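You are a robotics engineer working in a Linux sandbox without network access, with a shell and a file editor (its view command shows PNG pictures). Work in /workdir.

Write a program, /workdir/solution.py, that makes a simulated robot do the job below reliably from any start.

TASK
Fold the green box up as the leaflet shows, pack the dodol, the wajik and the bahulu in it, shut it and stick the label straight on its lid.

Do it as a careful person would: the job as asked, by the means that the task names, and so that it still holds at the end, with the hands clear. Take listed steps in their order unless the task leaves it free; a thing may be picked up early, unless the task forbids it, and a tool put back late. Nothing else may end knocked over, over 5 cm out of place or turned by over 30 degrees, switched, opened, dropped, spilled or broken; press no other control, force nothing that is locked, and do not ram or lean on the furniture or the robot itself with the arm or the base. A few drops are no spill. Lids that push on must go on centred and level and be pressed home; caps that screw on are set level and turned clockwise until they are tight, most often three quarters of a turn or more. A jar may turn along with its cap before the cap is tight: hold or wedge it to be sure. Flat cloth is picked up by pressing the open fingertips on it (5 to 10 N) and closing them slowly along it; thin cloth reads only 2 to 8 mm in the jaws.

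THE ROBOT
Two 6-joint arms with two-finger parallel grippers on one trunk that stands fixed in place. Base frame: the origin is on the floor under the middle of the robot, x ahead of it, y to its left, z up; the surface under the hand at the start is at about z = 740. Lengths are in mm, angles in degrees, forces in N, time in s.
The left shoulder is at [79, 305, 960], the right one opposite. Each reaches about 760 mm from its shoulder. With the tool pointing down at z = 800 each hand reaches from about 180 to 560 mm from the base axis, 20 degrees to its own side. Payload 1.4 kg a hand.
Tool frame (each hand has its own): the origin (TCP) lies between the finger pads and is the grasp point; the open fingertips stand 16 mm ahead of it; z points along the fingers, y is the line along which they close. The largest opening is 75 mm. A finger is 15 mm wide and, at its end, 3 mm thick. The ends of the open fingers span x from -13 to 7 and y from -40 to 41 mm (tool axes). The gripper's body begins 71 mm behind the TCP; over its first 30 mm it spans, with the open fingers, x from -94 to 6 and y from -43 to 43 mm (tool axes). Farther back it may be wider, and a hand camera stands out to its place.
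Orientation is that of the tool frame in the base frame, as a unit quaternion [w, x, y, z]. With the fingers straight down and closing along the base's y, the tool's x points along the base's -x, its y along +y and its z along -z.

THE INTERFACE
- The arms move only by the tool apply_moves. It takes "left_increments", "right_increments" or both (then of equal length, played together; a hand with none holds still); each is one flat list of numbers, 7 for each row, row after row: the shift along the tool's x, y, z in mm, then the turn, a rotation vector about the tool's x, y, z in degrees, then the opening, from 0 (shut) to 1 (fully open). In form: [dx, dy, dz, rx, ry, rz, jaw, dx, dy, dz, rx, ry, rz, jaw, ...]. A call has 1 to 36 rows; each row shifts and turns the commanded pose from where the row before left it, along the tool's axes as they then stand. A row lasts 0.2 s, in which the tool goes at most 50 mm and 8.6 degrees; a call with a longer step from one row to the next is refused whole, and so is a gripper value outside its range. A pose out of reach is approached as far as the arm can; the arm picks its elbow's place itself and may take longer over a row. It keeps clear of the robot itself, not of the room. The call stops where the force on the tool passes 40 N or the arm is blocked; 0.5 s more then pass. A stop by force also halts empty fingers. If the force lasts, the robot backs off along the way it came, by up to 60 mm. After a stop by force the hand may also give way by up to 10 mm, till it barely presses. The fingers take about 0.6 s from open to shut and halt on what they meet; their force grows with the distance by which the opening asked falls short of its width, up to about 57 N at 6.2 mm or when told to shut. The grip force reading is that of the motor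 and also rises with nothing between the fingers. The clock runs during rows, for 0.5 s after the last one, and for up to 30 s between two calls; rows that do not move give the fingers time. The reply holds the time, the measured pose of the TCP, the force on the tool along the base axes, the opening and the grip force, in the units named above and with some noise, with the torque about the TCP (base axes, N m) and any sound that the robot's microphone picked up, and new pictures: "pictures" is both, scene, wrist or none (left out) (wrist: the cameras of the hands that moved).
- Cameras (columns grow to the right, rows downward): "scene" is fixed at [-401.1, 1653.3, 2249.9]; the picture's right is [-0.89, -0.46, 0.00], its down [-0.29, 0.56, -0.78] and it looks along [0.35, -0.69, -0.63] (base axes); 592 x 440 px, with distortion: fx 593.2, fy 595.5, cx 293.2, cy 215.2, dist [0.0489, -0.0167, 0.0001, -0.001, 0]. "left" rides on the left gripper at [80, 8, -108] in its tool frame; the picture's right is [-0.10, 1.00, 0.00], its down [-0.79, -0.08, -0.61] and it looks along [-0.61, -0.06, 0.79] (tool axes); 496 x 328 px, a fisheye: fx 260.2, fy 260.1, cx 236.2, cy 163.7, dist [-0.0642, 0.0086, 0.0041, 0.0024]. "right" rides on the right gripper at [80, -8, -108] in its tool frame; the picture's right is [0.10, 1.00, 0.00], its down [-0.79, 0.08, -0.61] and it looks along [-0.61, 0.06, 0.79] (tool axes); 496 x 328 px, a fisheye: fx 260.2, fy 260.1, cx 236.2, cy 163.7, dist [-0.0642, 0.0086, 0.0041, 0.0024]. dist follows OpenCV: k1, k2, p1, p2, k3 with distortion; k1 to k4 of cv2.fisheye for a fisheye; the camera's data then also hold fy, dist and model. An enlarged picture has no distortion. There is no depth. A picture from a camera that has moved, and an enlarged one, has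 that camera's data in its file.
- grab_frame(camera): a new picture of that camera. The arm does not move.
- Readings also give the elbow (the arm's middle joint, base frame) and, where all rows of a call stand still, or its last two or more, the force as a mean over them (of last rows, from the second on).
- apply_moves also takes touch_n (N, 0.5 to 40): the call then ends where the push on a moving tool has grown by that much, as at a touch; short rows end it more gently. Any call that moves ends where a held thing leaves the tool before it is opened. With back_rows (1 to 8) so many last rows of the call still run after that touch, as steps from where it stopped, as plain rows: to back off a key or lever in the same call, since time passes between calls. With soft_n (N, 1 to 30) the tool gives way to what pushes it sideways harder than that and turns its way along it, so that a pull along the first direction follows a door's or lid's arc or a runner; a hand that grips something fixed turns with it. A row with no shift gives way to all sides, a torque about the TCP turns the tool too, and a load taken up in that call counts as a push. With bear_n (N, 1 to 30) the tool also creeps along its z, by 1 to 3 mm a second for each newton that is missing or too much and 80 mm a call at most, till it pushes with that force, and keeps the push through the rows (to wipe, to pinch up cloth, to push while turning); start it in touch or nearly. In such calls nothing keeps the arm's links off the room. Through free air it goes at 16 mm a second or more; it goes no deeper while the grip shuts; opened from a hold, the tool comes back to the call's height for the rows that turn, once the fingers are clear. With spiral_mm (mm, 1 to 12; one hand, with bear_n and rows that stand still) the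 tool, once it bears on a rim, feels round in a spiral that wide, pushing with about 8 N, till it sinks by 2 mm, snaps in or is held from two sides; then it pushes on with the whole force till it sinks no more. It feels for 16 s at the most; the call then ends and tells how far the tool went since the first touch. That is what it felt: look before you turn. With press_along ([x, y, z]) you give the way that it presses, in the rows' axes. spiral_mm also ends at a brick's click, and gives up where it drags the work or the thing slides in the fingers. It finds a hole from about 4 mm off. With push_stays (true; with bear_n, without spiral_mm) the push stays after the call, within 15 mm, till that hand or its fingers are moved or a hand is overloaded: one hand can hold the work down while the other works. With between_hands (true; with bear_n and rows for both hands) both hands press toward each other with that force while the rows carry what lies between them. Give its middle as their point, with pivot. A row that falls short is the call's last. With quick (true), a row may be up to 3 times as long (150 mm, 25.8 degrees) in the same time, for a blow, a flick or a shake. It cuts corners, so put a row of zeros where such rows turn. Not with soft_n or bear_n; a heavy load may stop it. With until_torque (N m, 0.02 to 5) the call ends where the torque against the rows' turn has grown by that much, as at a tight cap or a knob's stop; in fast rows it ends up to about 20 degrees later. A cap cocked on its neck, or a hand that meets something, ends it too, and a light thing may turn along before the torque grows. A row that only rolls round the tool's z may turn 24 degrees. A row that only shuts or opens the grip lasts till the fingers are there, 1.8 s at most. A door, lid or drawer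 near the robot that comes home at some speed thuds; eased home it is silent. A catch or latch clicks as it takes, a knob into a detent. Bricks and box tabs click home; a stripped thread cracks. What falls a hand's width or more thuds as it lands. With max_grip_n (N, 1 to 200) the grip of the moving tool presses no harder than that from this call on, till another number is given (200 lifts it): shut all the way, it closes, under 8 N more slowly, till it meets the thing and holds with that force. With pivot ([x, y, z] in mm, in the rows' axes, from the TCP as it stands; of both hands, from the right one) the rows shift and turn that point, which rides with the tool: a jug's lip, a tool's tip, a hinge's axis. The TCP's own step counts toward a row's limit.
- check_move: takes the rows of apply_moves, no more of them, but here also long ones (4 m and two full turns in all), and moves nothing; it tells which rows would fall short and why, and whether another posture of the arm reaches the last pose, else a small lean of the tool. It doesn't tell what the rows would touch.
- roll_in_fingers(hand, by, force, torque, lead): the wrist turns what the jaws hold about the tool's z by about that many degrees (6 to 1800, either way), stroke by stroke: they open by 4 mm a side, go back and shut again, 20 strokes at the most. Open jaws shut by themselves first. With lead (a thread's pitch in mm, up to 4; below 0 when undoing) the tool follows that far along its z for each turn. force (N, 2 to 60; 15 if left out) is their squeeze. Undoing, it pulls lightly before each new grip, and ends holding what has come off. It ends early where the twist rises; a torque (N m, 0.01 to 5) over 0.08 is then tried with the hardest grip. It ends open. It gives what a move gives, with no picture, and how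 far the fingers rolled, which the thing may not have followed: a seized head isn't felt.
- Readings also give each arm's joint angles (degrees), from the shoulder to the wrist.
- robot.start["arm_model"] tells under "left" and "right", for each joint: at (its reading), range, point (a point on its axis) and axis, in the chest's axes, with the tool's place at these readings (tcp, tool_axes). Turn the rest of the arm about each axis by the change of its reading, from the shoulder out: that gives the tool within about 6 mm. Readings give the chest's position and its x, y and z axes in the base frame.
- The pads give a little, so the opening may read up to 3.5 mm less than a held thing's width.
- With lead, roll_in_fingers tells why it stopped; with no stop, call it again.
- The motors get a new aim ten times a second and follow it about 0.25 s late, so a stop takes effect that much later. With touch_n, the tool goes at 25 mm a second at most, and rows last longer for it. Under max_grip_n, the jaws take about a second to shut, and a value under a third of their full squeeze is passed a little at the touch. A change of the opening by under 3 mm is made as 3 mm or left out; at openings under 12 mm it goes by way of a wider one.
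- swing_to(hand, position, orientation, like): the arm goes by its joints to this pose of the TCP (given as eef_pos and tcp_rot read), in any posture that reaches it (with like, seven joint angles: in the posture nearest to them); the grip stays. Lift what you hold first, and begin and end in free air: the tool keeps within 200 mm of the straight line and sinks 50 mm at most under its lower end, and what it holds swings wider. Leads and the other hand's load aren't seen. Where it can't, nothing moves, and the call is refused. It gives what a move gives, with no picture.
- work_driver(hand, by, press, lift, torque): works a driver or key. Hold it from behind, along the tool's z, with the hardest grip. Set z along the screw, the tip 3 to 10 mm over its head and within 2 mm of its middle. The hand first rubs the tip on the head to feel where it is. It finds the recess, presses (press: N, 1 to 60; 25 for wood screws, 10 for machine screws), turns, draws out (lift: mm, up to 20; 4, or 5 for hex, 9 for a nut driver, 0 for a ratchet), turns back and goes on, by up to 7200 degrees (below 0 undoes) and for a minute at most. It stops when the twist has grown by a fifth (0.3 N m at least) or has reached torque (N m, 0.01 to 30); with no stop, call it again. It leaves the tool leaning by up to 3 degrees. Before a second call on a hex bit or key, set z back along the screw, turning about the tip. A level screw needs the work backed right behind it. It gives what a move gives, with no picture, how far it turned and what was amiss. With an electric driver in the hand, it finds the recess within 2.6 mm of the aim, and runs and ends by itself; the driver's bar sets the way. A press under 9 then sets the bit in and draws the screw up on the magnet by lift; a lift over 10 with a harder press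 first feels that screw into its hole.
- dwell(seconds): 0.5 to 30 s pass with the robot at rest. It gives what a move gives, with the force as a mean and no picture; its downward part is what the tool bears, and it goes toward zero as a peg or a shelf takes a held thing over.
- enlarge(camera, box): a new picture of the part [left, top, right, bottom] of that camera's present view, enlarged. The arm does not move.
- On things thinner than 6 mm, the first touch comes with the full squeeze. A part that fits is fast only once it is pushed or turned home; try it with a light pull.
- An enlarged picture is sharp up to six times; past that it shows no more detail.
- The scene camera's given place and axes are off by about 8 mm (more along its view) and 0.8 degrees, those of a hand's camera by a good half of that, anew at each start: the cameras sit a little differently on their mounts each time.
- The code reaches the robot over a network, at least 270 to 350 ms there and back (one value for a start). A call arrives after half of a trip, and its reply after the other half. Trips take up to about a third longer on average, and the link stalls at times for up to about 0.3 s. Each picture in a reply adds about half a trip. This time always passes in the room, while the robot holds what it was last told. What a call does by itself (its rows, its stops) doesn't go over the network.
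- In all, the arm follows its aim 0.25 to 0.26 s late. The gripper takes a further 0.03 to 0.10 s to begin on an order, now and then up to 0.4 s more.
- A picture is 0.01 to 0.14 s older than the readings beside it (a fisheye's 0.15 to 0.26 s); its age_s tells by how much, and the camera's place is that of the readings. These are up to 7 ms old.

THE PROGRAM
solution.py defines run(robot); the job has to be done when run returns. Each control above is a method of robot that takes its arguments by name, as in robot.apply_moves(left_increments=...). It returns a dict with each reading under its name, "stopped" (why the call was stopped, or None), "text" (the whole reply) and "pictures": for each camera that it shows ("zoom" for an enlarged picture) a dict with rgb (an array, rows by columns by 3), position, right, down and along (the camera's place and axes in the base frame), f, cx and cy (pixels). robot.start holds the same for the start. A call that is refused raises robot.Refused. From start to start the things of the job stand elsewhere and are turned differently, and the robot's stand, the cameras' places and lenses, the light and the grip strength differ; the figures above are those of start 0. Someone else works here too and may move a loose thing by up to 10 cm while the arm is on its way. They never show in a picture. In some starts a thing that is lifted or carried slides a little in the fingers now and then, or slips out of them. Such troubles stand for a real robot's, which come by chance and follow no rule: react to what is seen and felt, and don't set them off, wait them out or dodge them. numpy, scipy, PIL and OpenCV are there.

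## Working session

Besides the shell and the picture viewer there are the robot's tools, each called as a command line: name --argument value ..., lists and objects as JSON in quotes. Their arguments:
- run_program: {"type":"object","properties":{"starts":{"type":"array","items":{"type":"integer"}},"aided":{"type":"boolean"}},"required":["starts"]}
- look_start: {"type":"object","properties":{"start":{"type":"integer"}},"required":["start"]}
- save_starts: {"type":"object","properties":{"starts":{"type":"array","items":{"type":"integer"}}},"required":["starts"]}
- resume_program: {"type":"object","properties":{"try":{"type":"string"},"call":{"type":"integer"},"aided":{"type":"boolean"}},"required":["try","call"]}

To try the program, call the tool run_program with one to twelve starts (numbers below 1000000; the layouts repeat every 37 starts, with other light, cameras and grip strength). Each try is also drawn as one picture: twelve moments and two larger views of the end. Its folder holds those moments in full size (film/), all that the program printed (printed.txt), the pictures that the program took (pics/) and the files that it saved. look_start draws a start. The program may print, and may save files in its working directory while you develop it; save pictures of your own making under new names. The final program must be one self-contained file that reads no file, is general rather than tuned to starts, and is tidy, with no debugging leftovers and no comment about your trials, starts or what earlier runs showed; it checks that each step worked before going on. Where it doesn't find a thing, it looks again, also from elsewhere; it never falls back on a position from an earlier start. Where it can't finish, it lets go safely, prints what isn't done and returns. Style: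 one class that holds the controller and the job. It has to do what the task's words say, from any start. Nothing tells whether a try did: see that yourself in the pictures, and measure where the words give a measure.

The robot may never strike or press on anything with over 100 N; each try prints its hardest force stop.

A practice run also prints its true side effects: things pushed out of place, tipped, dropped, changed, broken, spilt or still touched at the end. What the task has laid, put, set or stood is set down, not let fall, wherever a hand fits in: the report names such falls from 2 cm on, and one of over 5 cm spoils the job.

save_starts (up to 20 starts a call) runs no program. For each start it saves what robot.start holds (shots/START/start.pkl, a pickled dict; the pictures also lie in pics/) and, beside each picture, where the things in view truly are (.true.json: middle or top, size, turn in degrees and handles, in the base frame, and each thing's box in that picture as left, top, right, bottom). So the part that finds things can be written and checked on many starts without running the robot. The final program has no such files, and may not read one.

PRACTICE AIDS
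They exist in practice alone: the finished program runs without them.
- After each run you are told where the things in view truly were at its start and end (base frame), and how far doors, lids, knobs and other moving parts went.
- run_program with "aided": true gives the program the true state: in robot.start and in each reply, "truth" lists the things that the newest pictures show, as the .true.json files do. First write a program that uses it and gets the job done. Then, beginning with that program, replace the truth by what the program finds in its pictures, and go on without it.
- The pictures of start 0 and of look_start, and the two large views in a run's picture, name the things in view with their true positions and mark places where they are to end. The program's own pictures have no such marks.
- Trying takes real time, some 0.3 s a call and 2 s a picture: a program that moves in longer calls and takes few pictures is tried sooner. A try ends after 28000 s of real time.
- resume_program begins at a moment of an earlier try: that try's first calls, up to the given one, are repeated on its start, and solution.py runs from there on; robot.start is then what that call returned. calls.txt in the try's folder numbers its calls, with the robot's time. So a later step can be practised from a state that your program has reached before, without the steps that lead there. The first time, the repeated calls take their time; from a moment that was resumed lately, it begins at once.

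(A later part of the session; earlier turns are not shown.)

```bash
cd /workdir; cat src/00_head.py src/01_const.py src/30_plan.py
```

```text
"""Folds the gift box, packs the three sweets, shuts the lid and sticks the label on it.

Lengths are in mm, angles in degrees, forces in N. The box frame lies on the table under the
middle of the box's floor: x along the long side, y toward the lid, z up.
"""
import re
from contextlib import suppress
from types import SimpleNamespace

import cv2
import numpy as np
from scipy.ndimage import map_coordinates
from scipy.sparse import coo_matrix
from scipy.sparse.csgraph import dijkstra
from scipy.spatial import cKDTree
from scipy.spatial.transform import Rotation

HANDS = ("left", "right")
OTHER = {"left": "right", "right": "left"}
SIDE = {"left": 1, "right": -1}
X, Y, Z = np.eye(3)
TABLE = 740.0
TIP = 17.3
OPEN = 75.0


def sin(a):
    return np.sin(np.radians(a))


def cos(a):
    return np.cos(np.radians(a))


def wrap(a):
    return (a + 180) % 360 - 180


def norm(v):
    return np.linalg.norm(v, axis=-1)


def unit(v):
    v = np.asarray(v, float)
    return v / np.maximum(norm(v), 1e-9)[..., None]


def dot(a, b):
    return (a * b).sum(-1)


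def pose(turn=np.eye(3), place=(0, 0, 0)):
    turn, place = np.asarray(turn, float), np.asarray(place, float)
    m = np.zeros(np.broadcast_shapes(turn.shape[:-2], place.shape[:-1]) + (4, 4))
    m[..., :3, :3], m[..., :3, 3], m[..., 3, 3] = turn, place, 1
    return m


def shift(*v):
    return pose(place=v[0] if len(v) == 1 else v)


def spin(axis, angle):
    """Rotation matrices about an axis, or about rotation vectors if the angle is 1."""
    vectors = np.asarray(angle, float)[..., None] * axis
    return Rotation.from_rotvec(vectors.reshape(-1, 3), degrees=True).as_matrix().reshape(*vectors.shape, 3)


def swing(point, axis, angle):
    """The motion that turns about a line."""
    turn = spin(np.asarray(axis, float), angle)
    return pose(turn, point - turn @ point)


def inv(m):
    turn = np.swapaxes(m[..., :3, :3], -1, -2)
    return pose(turn, -(turn @ m[..., :3, 3:])[..., 0])


def carry(m, points):
    return np.asarray(points, float) @ np.swapaxes(m[..., :3, :3], -1, -2) + (
        m[..., None, :3, 3] if np.ndim(points) > 1 else m[..., :3, 3])


def motion(v):
    """A pose from six numbers: rotation vector, shift."""
    return pose(spin(v[..., :3], 1.0), v[..., 3:6])


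def six(m):
    turns = Rotation.from_matrix(m[..., :3, :3].reshape(-1, 3, 3)).as_rotvec(degrees=True)
    return np.concatenate([turns.reshape(*m.shape[:-2], 3), m[..., :3, 3]], -1)


def planar(x, y, yaw, z=TABLE):
    return pose(spin(Z, yaw), np.stack(np.broadcast_arrays(x, y, z), -1))


def heading(m):
    return np.degrees(np.arctan2(m[..., 1, 0], m[..., 0, 0]))


def project(camera, points):
    """Pixels of points that are given in the camera's own frame."""
    off = np.hypot(points[..., 0], points[..., 1]) + 1e-9
    k = camera.get("dist")
    if camera.get("model") == "fisheye":
        t = np.arctan2(off, points[..., 2])
        s = t * t
        scale = t * (1 + s * (k[0] + s * (k[1] + s * (k[2] + s * k[3])))) / off
    else:
        scale = 1 / np.maximum(points[..., 2], 1e-3)
        if k is not None:
            s = np.minimum((off * scale) ** 2, 2)
            scale = scale * (1 + s * (k[0] + s * (k[1] + s * k[4])))
    return points[..., :2] * scale[..., None] * (camera["f"], camera.get("fy", camera["f"])) + (
        camera["cx"], camera["cy"])


def rays(camera, pixels):
    """The ways in which a fisheye sees these pixels, in its own frame."""
    angles = np.arange(90.0)
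    offs = (project(camera, np.c_[sin(angles), 0 * angles, cos(angles)])[:, 0] - camera["cx"]) / camera["f"]
    flat = (pixels - np.array([camera["cx"], camera["cy"]])) / (camera["f"], camera["fy"])
    angles = np.interp(norm(flat), offs, angles)
    return np.c_[unit(flat) * sin(angles)[:, None], cos(angles)]


def camera_pose(camera):
    axes = np.c_[camera["right"], camera["down"], camera["along"]]
    return pose(Rotation.from_matrix(axes).as_matrix(), camera["position"])


def sample(image, pixels, outside=np.nan):
    return map_coordinates(image, [pixels[..., 1], pixels[..., 0]], order=1, cval=outside)


def dotted(line, gap):
    """Points spread along a polyline, and the line's direction at each."""
    points, ways = [], []
    for a, b in zip(line[:-1], line[1:]):
        n = int(norm(b - a) / gap + 0.3)
        points += [a + (b - a) * (k + 0.5) / n for k in range(n)]
        ways += [unit(b - a)] * n
    return np.reshape(points, (-1, line.shape[1])), np.reshape(ways, (-1, line.shape[1]))


def peak(score, offsets, reach):
    """For each row, the place and height of the best peak, nearer ones preferred."""
    score = np.nan_to_num(score)
    inner = score[:, 1:-1]
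    is_peak = (inner >= score[:, :-2]) & (inner > score[:, 2:])
    best = (inner * is_peak * np.exp(-0.5 * (offsets[1:-1] / reach) ** 2)).argmax(1) + 1
    row = np.arange(len(best))
    a, b, c = score[row, best - 1], score[row, best], score[row, best + 1]
    fine = 0.5 * (a - c) / np.minimum(a - 2 * b + c, -1e-9)
    return offsets[best] + (offsets[1] - offsets[0]) * np.clip(fine, -1, 1), b * is_peak[row, best - 1]


# The blank, lying flat. Each panel: its parent, the way in which it extends from its crease,
# the crease's distance from the middle along that way, and its outline from crease end to crease end.
HALF_CARD = 1.5
FLOOR_X, FLOOR_Y, WALL = 98.3, 54.1, 63.1
EAR = [(95, 57), (143, 58), (147, 62), (147, 100), (122, 114), (95, 115.2)]
MIDDLE_PANELS = {
    "front": ("floor", -Y, 54.1, [(-97, -54.1), (-97, -117.3), (-11, -117.3), (-7.5, -109.5), (0, -106.5),
                                  (7.5, -109.5), (11, -117.3), (97, -117.3), (97, -54.1)]),
    "back": ("floor", Y, 54.1, [(97, 54.1), (97, 117.2), (-97, 117.2), (-97, 54.1)]),
    "lid": ("back", Y, 117.2, [(88, 117.2), (88, 221.8), (-88, 221.8), (-88, 117.2)]),
    "tuck": ("lid", Y, 221.8, [(83.5, 221.8), (83.5, 262), (81, 271), (75, 277), (67, 280), (-67, 280),
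                               (-75, 277), (-81, 271), (-83.5, 262), (-83.5, 221.8)]),
}
SIDE_PANELS = {
    "front ear": ("front", 95, [(x, -y) for x, y in EAR[::-1]]),
    "back ear": ("back", 95, EAR),
    "outer": ("floor", 98.3, [(98.3, -55.5), (161.3, -55.5), (161.3, 55.5), (98.3, 55.5)]),
    "top": ("outer", 161.3, [(161.3, -53.5), (168.1, -53.5), (168.1, 53.5), (161.3, 53.5)]),
    "inner": ("top", 168.1, [(168.1, -51.5), (232, -49), (232, 49), (168.1, 51.5)]),
    "wing": ("lid", 87, [(87, 118), (100, 123), (115, 132), (130, 146), (143.5, 165), (143.5, 197), (87, 216.8)]),
}
SLOT = [(89, 17), (89, 39.5), (94, 39.5), (94, 17), (89, 17)]

# The sweets in the order of packing, with the hues of their wrappers (0 is red, 1 yellow), and the things' sizes.
SWEETS = {"dodol": (0.15, 0.55), "wajik": (0.55, 1.0), "bahulu": (-0.3, 0.15)}
SWEET, FEEDER, LABEL = np.array([46.0, 85, 18]), np.array([118.0, 120, 75]), np.array([60.0, 80])

# The left gripper's outline as its camera sees it when it is open, from the fingertips.
GRIPPER_OUTLINE = [
    [(6.5, -62, -75), (7.4, -61.1, -71.3), (7.4, -55.1, -56.6), (7.1, -47.6, -38), (6.7, -44.4, -28.9),
     (6, -40.2, -1.3), (6, -37.5, -1.3), (-7.3, -37.5, -1.6), (-37.1, -37.5, -44.1), (-48.4, -37.5, -60.8)],
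    [(-36.4, 37.5, -47.6), (-8.8, 37.5, -3.4), (6, 37.5, -1.3), (6, 40.2, -1.3), (7.2, 44.4, -29.9),
     (7.6, 49.8, -44), (7.1, 59.8, -67), (6.4, 60.6, -80.6)],
    [(2.3, -17.9, -88.6), (2.3, -1, -88.6)],
    [(8.4, 3.1, -81.7), (8.5, 21, -81.7)],
]

# For each joint: how far its motor and its gear give (degrees per N m), and its dead band from friction.
SOFTNESS = 1 / np.radians([80, 80, 80, 10, 10, 10])
GIVE = np.array([0.1, 0.03, 0.04, 0.25, 0.55, 0.4])
DEAD_BAND = np.array([0.22, 0.9, 0.62, 0.63, 0.48, 0.5])
# What is learnt about an arm: joint offsets, pose of its base, pose of its camera, give under load.
ARM_MEAN = np.r_[np.zeros(18), 0, 0, -0.1, 0.6, 0.9, 0]
ARM_SPREAD = np.r_[np.full(6, 3.0), 1, 1, 1, 15, 15, 8, 0.4, 0.4, 0.4, 4, 4, 6, 0.01, 0.2, 0.3, 0.5, 0.5, 0.5]
LOOK_NOISE = np.r_[np.full(3, 0.15), np.full(3, 0.7)]
PLATE = (np.array([-150, -600, 801]), np.array([151, 600, 864]))

# A crease: its stiffness (N mm per degree and mm of length), the share of a bend that stays, the bend
# that springs back whole, and the time in which that part sets too while the bend is held.
CREASE, SET_SHARE, YIELD, CREEP = 0.013, 0.6, 15.0, 10.0
# Flaps that are lifted off the table: their length, and where along the crease they can be taken.
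FLAPS = {"front": (63.2, (-72, -45, 45, 72)), "tuck": (58.2, (-48, 0, 48)),
         **{f"{h} inner": (60.0, (0,)) for h in HANDS}, **{f"{h} wing": (56.5, (181 * SIDE[h],)) for h in HANDS}}
HOLD, LEVER_PRESS, PINCH_PRESS, SWEET_GRIP, TWIST = 15.0, 19.0, 3.8, 4.0, 450.0
FLAP_TIME, WALL_TIME = 12, 18
# Grips on a sweet: how far the hand leans along it, and how far from its middle it is taken.
GRIP_LEANS, GRIP_OFFSETS = (0, 14, -14, 28, -28, 42, -42, 55, -55), (0, 13, -13, 26, -26)
# How far from the label's middle the fingertips are when they hold it, and the lid's middle and top when it is shut.
LABEL_GRIP, LID = 23.0, np.array([0, 1.8, WALL + 2 * HALF_CARD])


class Snag(Exception):
    """A step that did not go as planned."""


def to(goal=None, **more):
    """A waypoint: goal (pose of the fingertips), force, at (where it acts), jaw, step, rows, angles (of the box)."""
    return dict(more, goal=goal)


def aimed(along, x):
    """The turn of a hand with its fingers along a way and its camera toward x."""
    along = unit(along)
    x = unit(x - along * dot(along, np.asarray(x, float))[..., None])
    return np.stack(np.broadcast_arrays(x, np.cross(along, x), along), -1)


def placed(turn, place, at=(0, 0, 0)):
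    """The pose with this turn that puts the hand's point `at` on a place."""
    return pose(turn, place) @ shift(-np.asarray(at, float))


def choices(*lists):
    """All the combinations of some values, as one array for each list."""
    return [v.ravel() for v in np.meshgrid(*(np.asarray(v) for v in lists), indexing="ij")]


def uprights(tilts=(14, 28)):
    """Turns of a hand that points more or less down, and their tilts."""
    tilt, way, roll = choices((0, *tilts), range(0, 360, 45), range(0, 360, 45))
    tilt, way, roll = (v[(tilt > 0) | (way == 0)] for v in (tilt, way, roll))
    return spin(np.c_[cos(way), sin(way), 0 * way], tilt) @ spin(Z, roll) @ spin(Y, 180), tilt


def block(place, size):
    return place, size * (-0.5, -0.5, 0), size * (0.5, 0.5, 1)


def box_distance(points, low, high):
    gap = np.maximum(low - points, points - high)
    return norm(np.maximum(gap, 0)) + np.minimum(gap.max(-1), 0)


class Packer:
    """The controller of the two arms, and the job."""

    # ---------------------------------------------------------------- choosing how to do a step

    def step(self, title, run, costs, touch=(), held=False, **phases):
        """A step in the box frame. Its waypoints hold one pose for each of its variants."""
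        last = dict(force=np.zeros(3), at=np.zeros(3), angles={})
        for way in sum(phases.values(), []):
            way.update({k: v for k, v in last.items() if way.get(k) is None})
            last = {k: way[k] for k in ("goal", "jaw", "force", "at", "angles")}
        ways = sum(phases.values(), [])
        ways = ways[:1] + [b for a, b in zip(ways, ways[1:]) if b["goal"] is not a["goal"] or b["jaw"] != a["jaw"]]
        s = SimpleNamespace(title=title, run=run, phases=phases, touch=touch, held=held, holders=None, variety=2 + 4 * held,
                            after={}, disturbs=(), needs=(), spots=None, hold=HOLD, held_from=0,
                            goals=np.stack([way["goal"] for way in ways], 1),
                            slabs=[self.slabs(way["angles"]) for way in ways],
                            jaws=np.tile([float(way["jaw"]) for way in ways], (len(costs), 1)),
                            forces=np.array([way["force"] for way in ways], float),
                            at=np.stack([np.broadcast_to(way["at"], (len(costs), 3)) for way in ways], 1))
        s.gaps = {h: np.min([self.gap(self.hand_balls(h, s.goals[:, k], s.jaws[:, k]), slabs, touch)
                             for k, slabs in enumerate(s.slabs)], 0) for h in HANDS}
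        s.costs = {h: costs - np.minimum(s.gaps[h], 8) for h in HANDS}
        return s

    def holders(self, step):
        """The ways in which fingertips, shut or spread, can press the box to the table while a step is done."""
        if step.holders is None:
            spots = [(x, y, 2 * HALF_CARD) for x in (-135, -115, -80, -45, -15, 15, 45, 80, 115, 135) for y in (-40, -18, 18, 40)]
            spots += [(-SIDE[h] * 95, y, WALL + 2 * HALF_CARD) for h in HANDS for y in (-14, 6)
                      if self.flap_angle(h + " inner") > 165 and h + " outer" not in step.touch]
            spots = step.spots or spots
            grips = [(0, tilt, jaw) for tilt in (0, 14, -14, 27, -27) for jaw in (45, 70)] + [(0, 0, 0)]
            grips += [(tilt * sin(way), tilt * cos(way), 0) for tilt in (14, 28) for way in range(0, 360, 45)]
            spot, roll, grip = choices(range(len(spots)), range(0, 360, 30), range(len(grips)))
            places, tilts, jaws = np.array(spots)[spot], np.array(grips)[grip] * (1, 1, 0), np.array(grips)[grip, 2]
            at = np.c_[-6.3 * np.sign(tilts[:, 1].round()), 2.7 * np.sign(tilts[:, 0].round()), 0 * jaws]
            goals, on_top = placed(spin(Z, roll) @ spin(Y, 180) @ spin(tilts, -1.0), places, at), places[:, 2] > WALL
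            span = abs(goals[:, :2, 1]) * jaws[:, None] / 2
            left, right = (86 if any(h + " outer" in slabs for slabs in step.slabs) else 155 for h in HANDS)
            good = np.where(on_top, span[:, 0] < 1, ((places[:, :2] - span > (-left, -47)) & (places[:, :2] + span < (right, 47))).all(1))
            gaps = np.where(jaws == 0 if step.spots else good, 99.0, 0)
            slabs = {(name, slab[0].round().tobytes()): slab for s in step.slabs[::2] for name, slab in s.items()}
            for key in list(slabs)[::-1]:
                k = np.flatnonzero(gaps > 2)
                balls = self.hand_balls("left", shift(Z * 12 * on_top[k, None]) @ goals[k], jaws[k])
                gaps[k] = np.minimum(gaps[k], self.gap(balls, {key: slabs[key]}))
            good = gaps > 2
            costs = norm(tilts) / 5 * (1 + 2 * on_top) + 4 * on_top + abs(places[:, 1]) / 14 - np.minimum(gaps, 8)
            step.holders = SimpleNamespace(
                variety=8, touch=(), goals=np.stack([shift(0, 0, 35) @ goals, goals], 1)[good],
                slabs=[step.slabs[0], slabs], jaws=np.c_[jaws, jaws][good], forces=np.array([0 * Z, -step.hold * Z]),
                at=np.stack([at, at], 1)[good], gaps=dict.fromkeys(HANDS, gaps[good]), costs=dict.fromkeys(HANDS, costs[good]))
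        return step.holders

    def variants(self, step, h, place, margin, count, bias=None):
        """Some of the variants of a step that a hand can do with the box at a place, the best first."""
        index = np.flatnonzero(step.gaps[h] > 0)
        for keys in ([0], [len(step.forces) // 2, -1], slice(None)):
            if not len(index):
                return []
            q, spare = self.motor_angles(h, place @ step.goals[index][:, keys])
            good = (spare.min(1) > 2 + margin / 2) & (abs(np.diff(q, axis=1)).max((1, 2), initial=0) < 200)
            index, q, spare = index[good], q[good], spare[good].min(1)
        costs = step.costs[h][index] - np.minimum(spare, 10)
        ranks = costs + self.random.uniform(0, step.variety, len(costs))
        if bias is not None:
            ranks += bias[index]
        order, found = np.argsort(ranks), []
        for part in np.split(order, range(count, len(order), count))[:4]:
            if len(found) >= count / 2 or not len(part):
                break
            push = self.torques(self.arms[h], q[part], step.forces @ place[:3, :3].T, step.at[index[part]])
            body = self.body(h, q[part], step.jaws[index[part]], push)
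            room = self.room(body, step.touch).min(1)
            arm = carry(inv(place), body[:, :, 1, len(self.hand):])
            for k, slabs in enumerate(step.slabs):
                for frame, low, high in slabs.values():
                    room = np.minimum(room, box_distance(carry(inv(frame), arm[:, k]), low, high).min(1) - 42)
            found += [SimpleNamespace(step=step, hand=h, index=index[v], body=body[i], holder=None,
                                      cost=costs[v] - min(room[i], 15)) for i, v in enumerate(part) if room[i] > margin]
        return sorted(found, key=lambda job: job.cost)

    def arrange(self, step, place, margin=0):
        """The best way to do a step with the box at a place, or None. One of the steps that it needs must be possible too."""
        jobs = []
        for h in HANDS:
            found = self.variants(step, h, place, margin, 12)[:12]
            if found and step.held:
                spots = self.holders(step).goals[:, 1]
                twists = np.array([abs(np.cross(step.goals[job.index, :, :3, 3] - spots[:, None, :3, 3], step.forces)[..., 2]).max(1)
                                   for job in found])
                twists = np.maximum(twists - 4 * step.holders.jaws[:, 0], 0)
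                twists = twists / 25 + 199 * (twists > TWIST)
                middle = np.mean([job.body[:, 1, len(self.fingers):len(self.hand)] for job in found], (0, 1, 2))
                away = np.minimum(norm(carry(place @ spots, (-30, 0, -130)) - middle), 260)
                holders = [holder for bias in (twists.min(0) - away / 8, -away / 4)
                           for holder in self.variants(step.holders, OTHER[h], place, margin, 24, bias)[:24]]
                if not holders:
                    continue
                bodies = np.array([holder.body[1] for holder in holders])[:, None]
                for job, twist in zip(found, twists):
                    gaps = self.apart(job.body[step.held_from::3], bodies).min(1)
                    costs = (np.array([holder.cost + twist[holder.index] for holder in holders])
                             - np.minimum(gaps, 15) + 199 * (gaps < margin))
                    job.holder, job.cost = holders[costs.argmin()], job.cost + costs.min()
                found = [job for job in found if job.cost < 110 and self.apart(job.body[step.held_from:, None], job.holder.body).min() > margin]
            jobs += found
        if jobs and step.needs and not any(self.arrange(later, place, margin + 3) for later in step.needs):
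            return None
        return min(jobs, key=lambda job: job.cost, default=None)

    def prospects(self, step, places):
        """For many places of the box, the reach that the arms have to spare for a step at best."""
        best = np.full(len(places), -99.0)
        for h in HANDS:
            index = self.random.permutation(np.flatnonzero(step.gaps[h] > 0))[:30]
            k, v = choices(range(len(places)), index)
            spare, count = np.full(len(k), 99.0), len(step.forces)
            for key in (count * 2 // 3, 0, count // 2, count - 1):
                if len(k):
                    goals = places[k] @ step.goals[v, key]
                    trunk = box_distance(carry(goals, self.hand[-8:, :3]), *PLATE).min(-1) - 45
                    spare = np.min([spare, self.motor_angles(h, goals)[1], trunk], 0)
                    k, v, spare = k[spare > 4], v[spare > 4], spare[spare > 4]
            np.maximum.at(best, k, spare)
        return np.minimum(best, np.max([self.prospects(later, places) for later in step.needs], 0)) if step.needs else best

    # ---------------------------------------------------------------- doing a step

    def begin(self, job):
        """Brings a hand to its step, with a last look at the box from where it is done."""
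        h, planned, angles = job.hand, self.box, dict(self.angles)
        self.reach(h, planned @ job.step.goals[job.index, 0], job.step.jaws[job.index, 0], job.body)
        view = self.shoot(h)
        fit = self.look(h, view=view)
        job.place = self.eye(view) @ inv(fit.eye) if fit else self.box
        if (norm(carry(job.place, self.edges.points) - carry(planned, self.edges.points)).max() > 25
                or any(abs(self.angles[name] - angles[name]) > 10 for name in job.step.after)):
            raise Snag("the box is not as it was")
        self.touched, job.slip, job.holding = True, np.eye(4), False

    def hold(self, job):
        """Presses the box to the table with the other hand."""
        holder = job.holder
        above, goal = self.box @ holder.step.goals[holder.index]
        self.travel(holder.hand, above, holder.step.jaws[holder.index, 0])
        self.move({holder.hand: [shift(0, 0, 7) @ goal, to(goal, force=-3 * Z, at=holder.step.at[holder.index, 1], rows=2),
                                 to(force=-job.step.hold * Z, rows=2)]}, 15)
        job.holding = True

    def play(self, job, phase, **options):
        """Does one phase of a step. The holder pushes back, and a pinching hand keeps the box from turning about it."""
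        ways = [dict(way, goal=job.place @ way["goal"][job.index] @ job.slip, force=job.place[:3, :3] @ way["force"],
                     at=np.broadcast_to(way["at"], (len(way["goal"]), 3))[job.index]) for way in job.step.phases[phase]]
        plans = {job.hand: ways}
        if job.holding:
            spot = self.arms[job.holder.hand].goal[:3, 3]
            for way in ways if "pinch" in job.step.phases else ():
                way["twist"] = 0.75 * np.cross(spot - way["goal"][:3, 3], way["force"])[2]
            plans[job.holder.hand] = [to(force=-job.step.hold * Z - row[1][:3] * (0.5, 0.5, 0))
                                      for row in self.expand(job.hand, ways, 14)]
        self.move(plans, 14, **options)

    def bend(self, job):
        """Plays the phases that bend creases, holding where told, and lets go."""
        for phase, seconds in job.step.holds.items():
            self.play(job, phase)
            if seconds:
                self.settle(job.hand, within=2.5)
                self.wait(seconds)
        self.play(job, "leave")
        self.end(job)

    def end(self, job):
        if job.holding:
            h = job.holder.hand
            self.move({h: [to(force=0 * Z, rows=2), shift(0, 0, 40) @ self.arms[h].goal]})

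    def recover(self, snag):
        """Lets go after a step that went wrong and draws both hands back."""
        print("trying again:", snag)
        for h in HANDS:
            a = self.arms[h]
            if a.load:
                continue
            self.move({h: to(force=0 * Z, jaw=max(self.width(h), 30), rows=3)}, max_grip_n=200)
            self.resync(h)
            if a.goal[2, 3] < TABLE + 130:
                ways = [a.goal @ shift(0, 0, -50), shift(0, 0, 45) @ a.goal @ shift(0, 0, -30), shift(0, 0, 60) @ a.goal]
                spare = self.motor_angles(h, np.array(ways))[1]
                if spare.max() > 0:
                    self.move({h: ways[np.argmax(spare > 0)]}, 12)
        self.touched = True

    # ---------------------------------------------------------------- moving the box

    def box_room(self, places):
        """What the box has to spare from each thing about it and from the table's edge, at these places."""
        poses = np.array(list(self.folded().values()))[self.edges.panel]
        points = (poses[:, :3, :3] @ self.edges.points[..., None])[..., 0] + poses[:, :3, 3]
        points = points[np.unique((points / 24).round(), axis=0, return_index=True)[1]]
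        points = points[norm(np.maximum(abs(points[:, :2] - (0, 40)) - (70, 60), 0)) > 0].astype(np.float32)
        gaps = [box_distance(carry((inv(frame) @ places).astype(np.float32), points), *np.float32([low, high])).min(-1) - 12
                for frame, low, high in (*self.obstacles.values(), (np.eye(4), *PLATE))]
        floor = carry(places, np.c_[self.panels["floor"].outline, np.zeros(4)])
        weight = carry(places, points.mean(0))[..., 0]
        return np.stack([*gaps, floor[..., 0].min(-1) - self.table_edge - 5, weight - self.table_edge - 80], -1)

    def slide_map(self):
        """A grid of places for the box, how far it has to slide to each, and each one's predecessor on the way."""
        middle = np.array([0, 50 * cos(min(self.angles["back"], 90)), 0])
        x, y, yaw = *carry(self.box, middle)[:2], heading(self.box)
        axes = (x + 20 * np.arange(-((x - 200) // 20), 1 + max(540 - x, 0) // 20),
                y + 20 * np.arange(-(max(y + 180, 0) // 20), 1 + max(180 - y, 0) // 20), yaw + 8.0 * np.arange(-16, 17))
        grid = np.stack(choices(*axes), -1)
        places, start = planar(*grid.T) @ shift(-middle), norm(grid - (x, y, yaw)).argmin()
        room = np.vstack([self.box_room(part) for part in np.array_split(places, 12)])
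        free = np.flatnonzero((room >= np.minimum(room[start] - 2, 0)).all(1))
        room = room[free].min(1)
        i, j = cKDTree(grid[free] / (20, 20, 8)).query_pairs(1.8, output_type="ndarray").T
        lengths = norm((grid[free[i]] - grid[free[j]]) * (1, 1, 2)) * (1 + np.clip(12 - room[i], 0, 30) / 12)
        far, before = dijkstra(coo_matrix((lengths, (i, j)), (len(free),) * 2), False, np.searchsorted(free, start), True)
        return places[free], far + 3 * np.clip(15 - room, 0, 30), before

    def slide_job(self, grips, way):
        """The best of some grips with which a hand can take the box along a way, or along most of it."""
        jobs = []
        for job in grips:
            h, grip = job.hand, job.step.goals[job.index, -2]
            q, spare = self.motor_angles(h, np.stack([way, shift(0, 0, 55) @ way]) @ grip)
            body = self.body(h, q[0], 40)
            jumps = abs(np.diff(q[0], axis=0, prepend=q[0, :1])).max(1)
            count = np.cumprod((spare.min(0) > 3) & (jumps < 100) & (self.room(body) > 0)).sum()
            if count > 1:
                jobs.append(SimpleNamespace(**{**vars(job), "body": np.concatenate([job.body, body[:count]]), "way": way[:count]}))
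                if count == len(way):
                    break
        return max(jobs, key=lambda job: len(job.way), default=None)

    def shift_for(self, steps):
        """A job that slides the box to where some of these steps can be done, or toward such a place."""
        grips = sorted((job for step in self.handles() for h in HANDS for job in self.variants(step, h, self.box, 0, 30)),
                       key=lambda job: job.cost)
        if not grips:
            return None
        places, far, before = self.slide_map()
        some = np.flatnonzero(np.isfinite(far) & (before >= 0))
        some = some[np.argsort(self.random.exponential(1, len(some)) * (far[some] + 100) ** 2)[:260]]
        if not len(some):
            return None
        spare = np.array([self.prospects(step, places[some]) for step in steps])
        aims = np.array([next(iter(step.after), step.title) for step in steps])
        worth = sum(np.where(spare[aims == aim].max(0) > 4, 120 + 4 * np.minimum(spare[aims == aim].max(0), 20), 0) for aim in set(aims))
        jobs, tries = [], 0
        for k in np.argsort(far[some] - worth):
            hopeful = [step for step, margin in zip(steps, spare[:, k]) if margin > 4]
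            tries += len(hopeful)
            if any(self.arrange(step, places[some[k]], 5) for step in hopeful):
                path = [some[k]]
                while before[path[0]] >= 0:
                    path.insert(0, before[path[0]])
                job = self.slide_job(grips, places[path])
                if job and len(job.way) == len(path):
                    return job
                jobs += [(len(path) - 1.3 * len(job.way), job)] if job else []
            if len(jobs) > 5 or tries > 150:
                break
        return min(jobs, key=lambda pair: pair[0])[1] if jobs else None

    def slide(self, job):
        self.begin(job)
        self.pinch(job)
        grip = job.step.phases["pinch"][-1]["goal"][job.index] @ job.slip
        self.move({job.hand: [to(place @ grip, force=-1.5 * Z) for place in job.way[1:]] + [to(rows=2)]}, 16)
        job.place = job.way[-1]
        self.box_places.append(np.r_[job.place[:2, 3], heading(job.place)])
        self.adjust()
        self.play(job, "leave")
```

```bash
cd /workdir; cat src/40_fold.py
```

```text
    # ---------------------------------------------------------------- folding

    @staticmethod
    def set_by(rest, angle, seconds=0):
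        """Where a crease rests after it has been held at an angle."""
        slack = YIELD * np.exp(-seconds / CREEP)
        return min(rest, SET_SHARE * (angle + slack)) if angle < -slack else max(rest, SET_SHARE * (angle - slack))

    def moment(self, name, angle, rest=None):
        """The moment (N mm) that holds a crease at an angle."""
        return CREASE * self.panels[name].length * (angle - self.set_by(self.angles[name] if rest is None else rest, angle))

    def flap_angle(self, name):
        return self.angles[name] + (self.angles[name.replace("inner", "top")] if "inner" in name else 0)

    @staticmethod
    def flap_at(name, angle):
        """The crease angles that turn a flap. An inner wall turns about two creases."""
        top = angle ** 3 / 180 ** 2 / 2
        return {name: angle - top, name.replace("inner", "top"): top} if "inner" in name else {name: angle}

    def ears(self, name):
        return [child for child, panel in self.panels.items() if panel.parent == name and "ear" in child]

    def kin(self, name):
        """The panels that fingers may touch when they take a flap."""
        return [name, self.panels[name].parent, *self.ears(name)]

    def lever_step(self, name, top):
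        """One finger presses on a flat flap's crease, the other takes its edge, and the hand tips it up."""
        panel, (length, spots) = self.panels[name], FLAPS[name]
        spot, flip, lean = choices(spots, (1, -1), (0, 8, -8))
        crease, x = panel.hinge + panel.axis * spot[:, None] + Z * HALF_CARD, panel.axis * flip[:, None]
        turns = aimed(-Z * cos(lean[:, None]) + x * sin(lean[:, None]), x)
        outward = np.sign(turns[:, :, 1] @ panel.way)
        rest = max(self.flap_angle(name), 0)
        depth = length * sin(rest)

        def on(angle, along, up=0, jaw=None, share=1.0, **more):
            heel = along * (np.exp(1j * np.radians(angle)) if along > 0 else 1)
            span = length * np.exp(1j * np.radians(angle)) - heel
            jaw = jaw or np.sqrt(abs(span) ** 2 - depth ** 2)
            tilt = np.degrees(np.angle(span) - np.arcsin(depth / abs(span))) - 3
            at = np.c_[-6.3 * np.sign(lean), -outward * jaw / 2, 0 * lean]
            goal = placed(spin(panel.axis, tilt) @ turns, crease + panel.way * heel.real + Z * (heel.imag + up), at)
            return to(goal, jaw=jaw, at=at * (1, share, 1), angles={name: angle}, **more)

        start, share = length * cos(rest) + 6.5 - OPEN, self.random.uniform(0.5, 0.75)
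        lift = [on(rest + top * t, min(start + 2.5, -3) * (1 - t)) for t in np.linspace(0, 1, 7)[1:]]
        step = self.step(
            "lever " + name, self.lever, abs(lean) / 1.5, self.kin(name),
            above=[on(rest, start, 50, OPEN)], near=[on(rest, start, 9, OPEN)],
            press=[on(rest, start, 0, OPEN, 0.2, force=-3 * Z, rows=2), to(rows=2),
                   on(rest, start, 0, OPEN, share, force=-LEVER_PRESS * Z, rows=2), on(rest, start + 2.5, share=share, rows=4)],
            lift=lift, leave=[on(rest + top, -6, 0, OPEN, force=0 * Z, rows=2), on(rest + top / 2, -8, 8, OPEN), on(rest + 8, start, 60, OPEN)])
        step.phases["lift"] = [dict(way, jaw=0) for way in [dict(step.phases["press"][-1], rows=2), *lift]]
        step.seconds = 10 * (top < 40)
        step.after, step.disturbs = {name: self.set_by(rest, rest + top, step.seconds)}, self.ears(name)
        return step

    def lever(self, job):
        self.begin(job)
        self.play(job, "near")
        self.settle(job.hand)
        self.play(job, "press", max_grip_n=200)
        self.play(job, "lift", max_grip_n=self.random.uniform(9, 12.5))
        if job.step.seconds:
            self.wait(job.step.seconds)
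        self.play(job, "leave", max_grip_n=200)

    def pinch_ways(self, name, spots, leans, angle=90.0, depth=30.0, held=False):
        """Waypoints that close a hand on a raised flap and stand it at an angle; the grip on it; the costs."""
        panel, rest = self.panels[name], self.flap_angle(name)
        length = FLAPS[name][0]
        spot, flip, lean = choices(spots, (1, -1), leans)
        x = panel.axis * flip[:, None]
        turns = aimed(-panel.way * cos(lean[:, None]) + x * sin(lean[:, None]), x)
        outward = -np.sign(turns[:, 2, 1])
        frame = self.folded(self.flap_at(name, angle))[name]

        def at_edge(a, deep, jaw, clear=0, **more):
            edge = carry(self.folded(self.flap_at(name, a))[name], panel.hinge + panel.way * length + panel.axis * spot[:, None])
            at = np.c_[-6.3 * np.sign(lean), outward * (jaw / 2 - clear), 0 * lean]
            goal = placed(frame[:3, :3] @ turns, edge - frame[:3, :3] @ panel.way * deep, at)
            low = 2 - goal[:, 2, 3] + abs(goal[:, 2, 1]) * jaw / 2 + abs(goal[:, 2, 0]) * 6.3
            return to(goal @ shift(np.outer(np.maximum(low, 0) / goal[:, 2, 2].clip(max=-0.3), Z)), jaw=jaw,
                      angles=self.flap_at(name, a), **more)

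        if rest < angle - 22:
            depth = min(depth, length * sin(rest))
            stages = np.linspace(rest, angle, 2 + int((angle - rest) / 11))[:-1]
            spans = depth / np.tan(np.radians(stages + 90 - angle))
            wide = min(spans[0] + 28, OPEN)
            ways = [at_edge(rest, deep, wide, 12) for deep in (-22, depth)]
            ways += [at_edge(a, depth, min(span + 4, wide - 8), -1.5, force=-PINCH_PRESS * Z, rows=2) for a, span in zip(stages, spans)]
        else:
            slant = depth * np.tan(np.radians(min(rest - angle, 55)))
            ways = [at_edge(rest, deep, 36 + abs(slant), 18 + max(slant, 0)) for deep in (-22, depth)]
        ways += [at_edge(angle, depth, 0, rows=3), to(force=-PINCH_PRESS * Z * (not held), rows=2)]
        return ways, inv(frame) @ ways[-2]["goal"], abs(lean) / 5 + abs(angle - 90) / 8

    def pinch(self, job):
        self.play(job, "pinch", max_grip_n=200)
        if self.width(job.hand) > 4:
            self.await_jaws(job.hand)
        if not 0.8 < self.width(job.hand) < 6:
            raise Snag("the flap is not in the fingers")
        planned = self.arms[job.hand].goal
        off = self.where(job.hand)[:3, 3] - planned[:3, 3]
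        job.place, job.slip = shift(off * (1, 1, 0)) @ job.place, shift(planned[2, :3] * off[2])

    def letting_go(self, name, grip, angles):
        frame = self.folded(angles)[name]
        along = frame[:3, :3] @ self.panels[name].way
        return [to(frame @ grip, jaw=0, angles=angles, force=0 * Z), to(jaw=34, rows=2), to(shift(along * 55) @ frame @ grip)]

    def fold_step(self, name, peak, seconds, angle):
        """A hand pinches a raised flap and bends it over, against the table."""
        ways, grip, costs = self.pinch_ways(name, FLAPS[name][1], (0, 15, -15, 30, -30, 42, -42), angle)
        rest = self.set_by(self.flap_angle(name), peak - 15 * ("inner" in name), seconds)

        def at(a):
            angles = self.flap_at(name, a)
            frame = self.folded(angles)[name]
            moment = self.moment(name, angles[name]) * (a > rest)
            hinge = carry(inv(grip), self.panels[name].hinge + self.panels[name].axis * (grip[:, :3, 3] @ self.panels[name].axis)[:, None, None])
            lever = (inv(frame @ grip)[:, :3, :3] @ self.panels[name].way) * -moment / PINCH_PRESS
            return to(frame @ grip, jaw=0, angles=angles, force=-PINCH_PRESS * Z, at=hinge[:, 0] + lever)

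        loose = max(min(angle, rest + 35), rest)
        step = self.step(
            f"fold {name} from {angle} to {peak}", self.fold, costs, self.kin(name), above=ways[:1], pinch=ways[1:],
            over=[at(a) for a in np.linspace(angle, peak, 2 + int((peak - angle) / 14))[1:]],
            back=[at(a) for a in np.linspace(peak, loose, 2 + int((peak - loose) / 20))[1:]],
            leave=self.letting_go(name, grip, self.flap_at(name, loose)))
        step.seconds, step.after = seconds, self.flap_at(name, rest)
        step.disturbs = self.ears(name)
        return step

    def fold(self, job):
        self.begin(job)
        self.pinch(job)
        self.play(job, "over")
        if job.step.seconds:
            self.settle(job.hand, times=1, within=4)
            self.wait(job.step.seconds)
        self.play(job, "back")
        self.play(job, "leave")

    def handles(self):
        """Grips on the standing flaps, by which the box can be slid."""
        steps = []
        for name, (_, spots) in FLAPS.items():
            parent = self.folded()[self.panels[name].line[-2 - ("inner" in name)]]
            if self.flap_angle(name) > 30 and parent[2, 2] > cos(12):
                for angle in (90, 70) if self.flap_angle(name) < 70 else (90,):
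                    ways, grip, costs = self.pinch_ways(name, spots, (0, 17, -17, 32, -32), angle)
                    steps.append(self.step("slide by " + name, self.slide, costs, self.kin(name), above=ways[:1], pinch=ways[1:],
                                           leave=self.letting_go(name, grip, self.flap_at(name, angle))))
                    steps[-1].after = self.flap_at(name, self.set_by(self.flap_angle(name), angle, 8))
        return steps

    def against(self, name, angles, turns, points):
        """Poses in which shut fingers lie against the outer face of a panel, and how far they had to give way."""
        panel, frame = self.panels[name], self.folded(angles)[name]
        goals = pose(turns, carry(frame, points))
        balls, radii = carry(inv(frame) @ goals, self.fingers[:, :3]), self.fingers[:, 3]
        inside = (balls[..., :2] @ panel.normals.T < panel.limits + radii[:, None]).all(-1)
        depth = np.where(inside, balls[..., 2] + radii, 0).max(-1)
        goals = shift(-frame[:3, 2] * depth[:, None]) @ goals
        goals[:, 2, 3] = np.maximum(goals[:, 2, 3], 8)
        return goals, depth

    def push_step(self, name, peak, seconds):
        """Shut fingers push a standing flap over, while the other hand holds the box."""
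        panel, rest = self.panels[name], self.angles[name]
        if "ear" in name:
            radius, spots = 38, (86 * np.sign(panel.outline[0, 1]) * panel.axis[1],)
        else:
            radius, spots = FLAPS[name][0] - 16, FLAPS[name][1]
        turns, tilts = uprights((14, 28, 40))
        k, spot, follow = choices(range(len(turns)), spots, (0, 0.45) if "ear" in name else (0,))
        axis = self.folded()[name][:3, :3] @ panel.axis
        points = (panel.hinge + panel.way * radius + panel.axis * spot[:, None]) * (1, 1, 0)
        after = self.set_by(rest, peak, seconds)
        depths = []

        def at(a, clear=0, up=0, share=None):
            goals, depth = self.against(name, {name: a}, spin(axis, follow * (a - peak)) @ turns[k], points)
            normal = self.folded({name: a})[name][:3, 2]
            depths.append(depth)
            force = self.moment(name, a) if share is None else self.moment(name, peak) * share
            return to(shift(Z * up - unit(normal * (1, 1, 0.01)) * clear) @ goals, jaw=0, angles={name: a}, force=normal * force / radius)

        start, angles = [at(rest, 14, 65), at(rest, 14)], np.linspace(rest, peak, 10)
        over = [at(a) for a in angles]
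        step = self.step(
            "push " + name, self.push, tilts[k] / 5 + np.max(depths, 0) / 3, (name,), True, above=start[:1],
            over=start[1:] + over,
            leave=[at(after + (peak - after) * t, share=t) for t in (0.66, 0.33, 0)] + [at(after - 4, 8, share=0), at(after - 4, 8, 65, 0)])
        step.holds, step.after = dict(over=seconds), {name: after}
        return step

    def push(self, job):
        self.begin(job)
        self.hold(job)
        self.bend(job)

    def linked(self, name, grip, angles, rests, press=0.0):
        """A waypoint for a hand that holds a panel and bends the parallel creases that lead to it."""
        frames, axis = self.folded(angles), self.panels[name].axis
        rests.update({k: self.set_by(rest, angles[k]) for k, rest in rests.items()})
        hinges = np.array([carry(frames[k], self.panels[k].hinge) for k in rests])
        moments = np.array([self.moment(k, angles[k], rest) for k, rest in rests.items()])
        levers, goal = np.cross(axis, hinges[-1] - hinges), frames[name] @ grip
        force = np.linalg.solve(levers.T @ levers + 150 * np.eye(3), levers.T @ (moments - moments[-1]) - 150 * press * Z)
        point = hinges[-1] + np.cross(force, axis) * moments[-1] / max(force @ force, 4) + axis * (goal[:, :3, 3] @ axis)[:, None]
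        return to(goal, jaw=0, angles=angles, force=force, at=carry(inv(goal), point[:, None])[:, 0])

    def tuck_step(self, title, slope, routes):
        """A hand takes the tuck and by it bends the back wall and the lid.

        A route is a time to hold and its stops: the angles of back wall and lid, and how steeply the tuck stands.
        """
        rests = {name: self.angles[name] for name in ("back", "lid", "tuck")}
        here = np.array([rests["back"], rests["lid"], slope])

        def angles(back, lid, slope):
            return {"back": back, "lid": lid, "tuck": slope - back - lid}

        def through(seconds, *stops):
            nonlocal here
            stops = np.array([here, *stops])
            here = stops[-1]
            ways = [self.linked("tuck", grip, angles(*stop), rests) for a, b in zip(stops, stops[1:])
                    for stop in np.linspace(a, b, 2 + int(norm(b - a) / 26))[1:]]
            rests.update({name: self.set_by(rest, angles(*here)[name], seconds) for name, rest in rests.items()})
            return ways

        ways, grip, costs = self.pinch_ways("tuck", (0, 28, -28, 52, -52), (0, 14, -14, 28, -28), angles(*here)["tuck"], 34, True)
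        phases = {name: through(*route) for name, route in routes.items()}
        after = {name: rests[name] for name in ("back", "lid")}
        leave = through(0, (*after.values(), np.clip(sum(rests.values()), slope - 10, slope + 20)))
        step = self.step(title, self.bend_by_pinch, costs + abs(slope - 90) / 8, ("tuck",), True, above=ways[:1], pinch=ways[1:],
                         **phases, leave=leave + self.letting_go("tuck", grip, angles(*here)))
        step.after, step.disturbs = after, ["tuck", *self.ears("back")]
        step.holds = {name: route[0] for name, route in routes.items()}
        return step

    def lid_step(self, slope):
        """Pushes the tuck along the table, so that back wall and lid buckle up and the lid is bent backward."""
        routes = dict(lift=(4, (62, 6, slope + 15)), down=(0, (12, -12, slope), (26, -40, slope))) if self.angles["lid"] > -20 else {}
        return self.tuck_step("lid back", slope, dict(routes, over=(10, (58, -87, slope), (86, -119, slope))))

    def back_step(self, slope, high):
        """Bends the back wall over the floor, with the lid for a strut."""
        return self.tuck_step("back wall", slope, dict(over=(WALL_TIME, (100, -58, (slope + high) / 2), (126, -62, high), (143, -68, high))))

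    def bend_by_pinch(self, job):
        self.begin(job)
        self.hold(job)
        self.pinch(job)
        self.bend(job)

    def raise_step(self, side, slope):
        """A hand pinches an inner wall and stands its outer wall up."""
        name, outer = side + " inner", side + " outer"
        ways, grip, costs = self.pinch_ways(name, (0, 22, -22), (0, 15, -15, 30, -30))
        fold = self.flap_angle(name)

        def at(a, top):
            return {outer: a, **self.flap_at(name, top - a)}

        rests = {k: self.angles[k] for k in (outer, name)}
        over = [self.linked(name, grip, at(92 * t, 90 + (slope - 90) * t), rests, PINCH_PRESS) for t in np.linspace(0, 1, 8)[1:]]
        rest = self.set_by(0, 92, 4)
        step = self.step(
            "raise " + side, self.bend_by_pinch, costs + (120 - slope) / 3, (name,), True, above=ways[:1], pinch=ways[1:],
            over=over, leave=self.letting_go(name, grip, at(rest + 4, min(rest + fold, slope))))
        step.holds, step.after = dict(over=4), {outer: rest}
        return step

    def roll_step(self, side, deep):
        """One finger rolls the inner wall in, the other backs the outer wall, and both squeeze the tabs home."""
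        name, outer = side + " inner", side + " outer"
        panel, fold, start = self.panels[name], self.flap_angle(name), self.angles[outer]
        spot, flip, lean, tilt = choices((0, 12, -12, 24, -24), (1, -1), (0, 12, -12, 24, -24), (25, 15))
        x = panel.axis * flip[:, None]
        turns = aimed(-Z * cos(lean[:, None]) + x * sin(lean[:, None]), x)
        inward = -np.sign(turns[:, :, 1] @ panel.way)

        def at(a, bent, radius, jaw, share, force, clear=0, up=0, **more):
            angles = {outer: a, **self.flap_at(name, bent)}
            frame = self.folded(angles)[name]
            point = carry(frame, (panel.hinge + panel.way * radius + panel.axis * spot[:, None]) * (1, 1, 0))
            tip = np.c_[-6.3 * np.sign(lean), inward * (jaw / 2 + 2.7 * (a + bent < 170)), 0 * lean]
            goal = placed(spin(panel.axis, -tilt * share) @ turns, point + panel.way * clear + Z * up, tip)
            return to(goal, jaw=jaw, angles=angles, at=tip, force=frame[:3, 2] * force * 0.4 * (1 if jaw > 50 else Z), **more)

        step = self.step(
            "roll " + side, self.roll, abs(lean) / 4 + abs(spot) / 7 + (25 - tilt) / 3, (name, outer, side + " top", f"{side} front ear", f"{side} back ear"), True,
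            above=[at(start, fold, 38, 66, 1, 0, 14, 45)],
            over=[at(start, fold, 38, 66, 1, 0, 14), at((start + 80) / 2, fold + 8, 38, 66, 1, 1.5), at(80, max(fold + 16, 60), 38, 66, 1, 2.5),
                  at(85, max(fold + 20, 80), 38, 66, 1, 4), at(88, 100, 38, 66, 1, 5)],
            down=[at(90, 104, 38, 46, 1, 5, rows=3), at(90, 120, 38, 43, 0.6, 5, rows=2), at(90, 136, 40, 37, 0.3, 5, rows=2),
                  at(90, 152, 40, 28, 0, 5, rows=2), at(90, 166, (40 + deep) / 2, 20, 0, 4, rows=2), at(90, 174, deep, 14, 0, 2, rows=2)],
            squeeze=[at(90, 180, deep, 10, 0, 0), to(jaw=0, force=-4 * Z, rows=4)],
            leave=[to(jaw=30, force=0 * Z, rows=2), at(90, 180, deep, 30, 0, 0, -10, 75)])
        step.after = {outer: 90, **self.flap_at(name, 180)}
        return step

    def roll(self, job):
        self.begin(job)
        self.hold(job)
        for phase in ("over", "down", "squeeze", "leave"):
            self.play(job, phase, max_grip_n=200)
        self.end(job)

    def flap_steps(self, name, enough, peak=0, seconds=0):
        """The steps, each with its rank, that bring a flap nearer to standing."""
        angle = self.flap_angle(name)
        if angle > enough:
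            return []
        if angle < 13:
            return [(rank, self.lever_step, name, top) for rank, top in ((2, 48), (4, 38), (12, 28))]
        if angle < 38:
            return [(rank, self.fold_step, name, top, seconds * (top == peak), start)
                    for rank, start, top in ((0, 70, peak), (1, 70, 105), (1.5, 60, 95), (7, 90, peak), (8, 84, 95))]
        return [(0, self.fold_step, name, peak, seconds, start) for start in (90, 72)] + [(1, self.push_step, name, peak, seconds)]

    def folding_steps(self):
        """The steps that can come next, each with its rank. There are none once the tray stands."""
        a, steps = self.angles, []

        def inners(enough):
            return [step for h in HANDS if a[h + " outer"] < 20 for step in self.flap_steps(h + " inner", enough, 115, 0)]

        if a["back"] < 13:
            steps = inners(35) + self.flap_steps("front", 79, 142, WALL_TIME) + self.flap_steps("tuck", 70, 140, FLAP_TIME)
            steps += [step for h in HANDS for step in self.flap_steps(h + " wing", 82, 150, FLAP_TIME)]
        if all(a[h + " outer"] < 20 for h in HANDS):
            if not steps and a["lid"] > -45:
                steps = [(0, self.lid_step, slope) for slope in (90, 104, 78)]
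            if not steps and a["back"] < 79:
                steps = [(0, self.back_step, *slopes) for slopes in ((84, 116), (100, 112), (70, 100), (84, 100))]
            steps = steps or self.flap_steps("front", 79, 142, WALL_TIME)
        steps = steps or [(0, self.push_step, name, 143, 10) for name in a
                                        if "ear" in name and a[name] < 73 and a[name.split()[0] + " outer"] < 20]
        for side in HANDS if not steps else ():
            if a[side + " outer"] < 40:
                steps += [(0, self.raise_step, side, slope) for slope in (120, 100)]
            elif self.flap_angle(side + " inner") < 170:
                steps += [(0, self.roll_step, side, 48), (1, self.roll_step, side, 36)]
        return [(rank, make(*args)) for rank, make, *args in steps]

    def advance(self, steps, move=False):
        """Does the best of some steps that can be done. Where there is no good one, or if told to, it moves the box."""
        ranked = sorted(((rank + 3 * self.failures.get(step.title, 0), step) for rank, step in steps), key=lambda s: s[0])

        def first(steps):
            return next(filter(None, (self.arrange(step, self.box) for step in steps if not move)), None)

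        safe = self.box_room(self.box[None])[0, -2:].min() > -20
        job = (safe and first(step for rank, step in ranked if rank < 10) or self.shift_for([step for rank, step in steps if rank < 10])
               or first(step for rank, step in ranked))
        if not job:
            raise Snag("no step can be done with the box where it is")
        before = dict(self.angles)
        try:
            job.step.run(job)
        except Snag as snag:
            self.recover(snag)
        self.inspect(job.hand, job.step.after, job.step.disturbs)
        if hasattr(job, "way"):
            self.failures = {}
        elif all(abs(self.angles[name] - before[name]) < 3 for name in job.step.after):
            self.failures[job.step.title] = self.failures.get(job.step.title, 0) + 1

    def fold_tray(self):
        steps = self.folding_steps()
        if steps:
            self.advance(steps)
        return not steps
```

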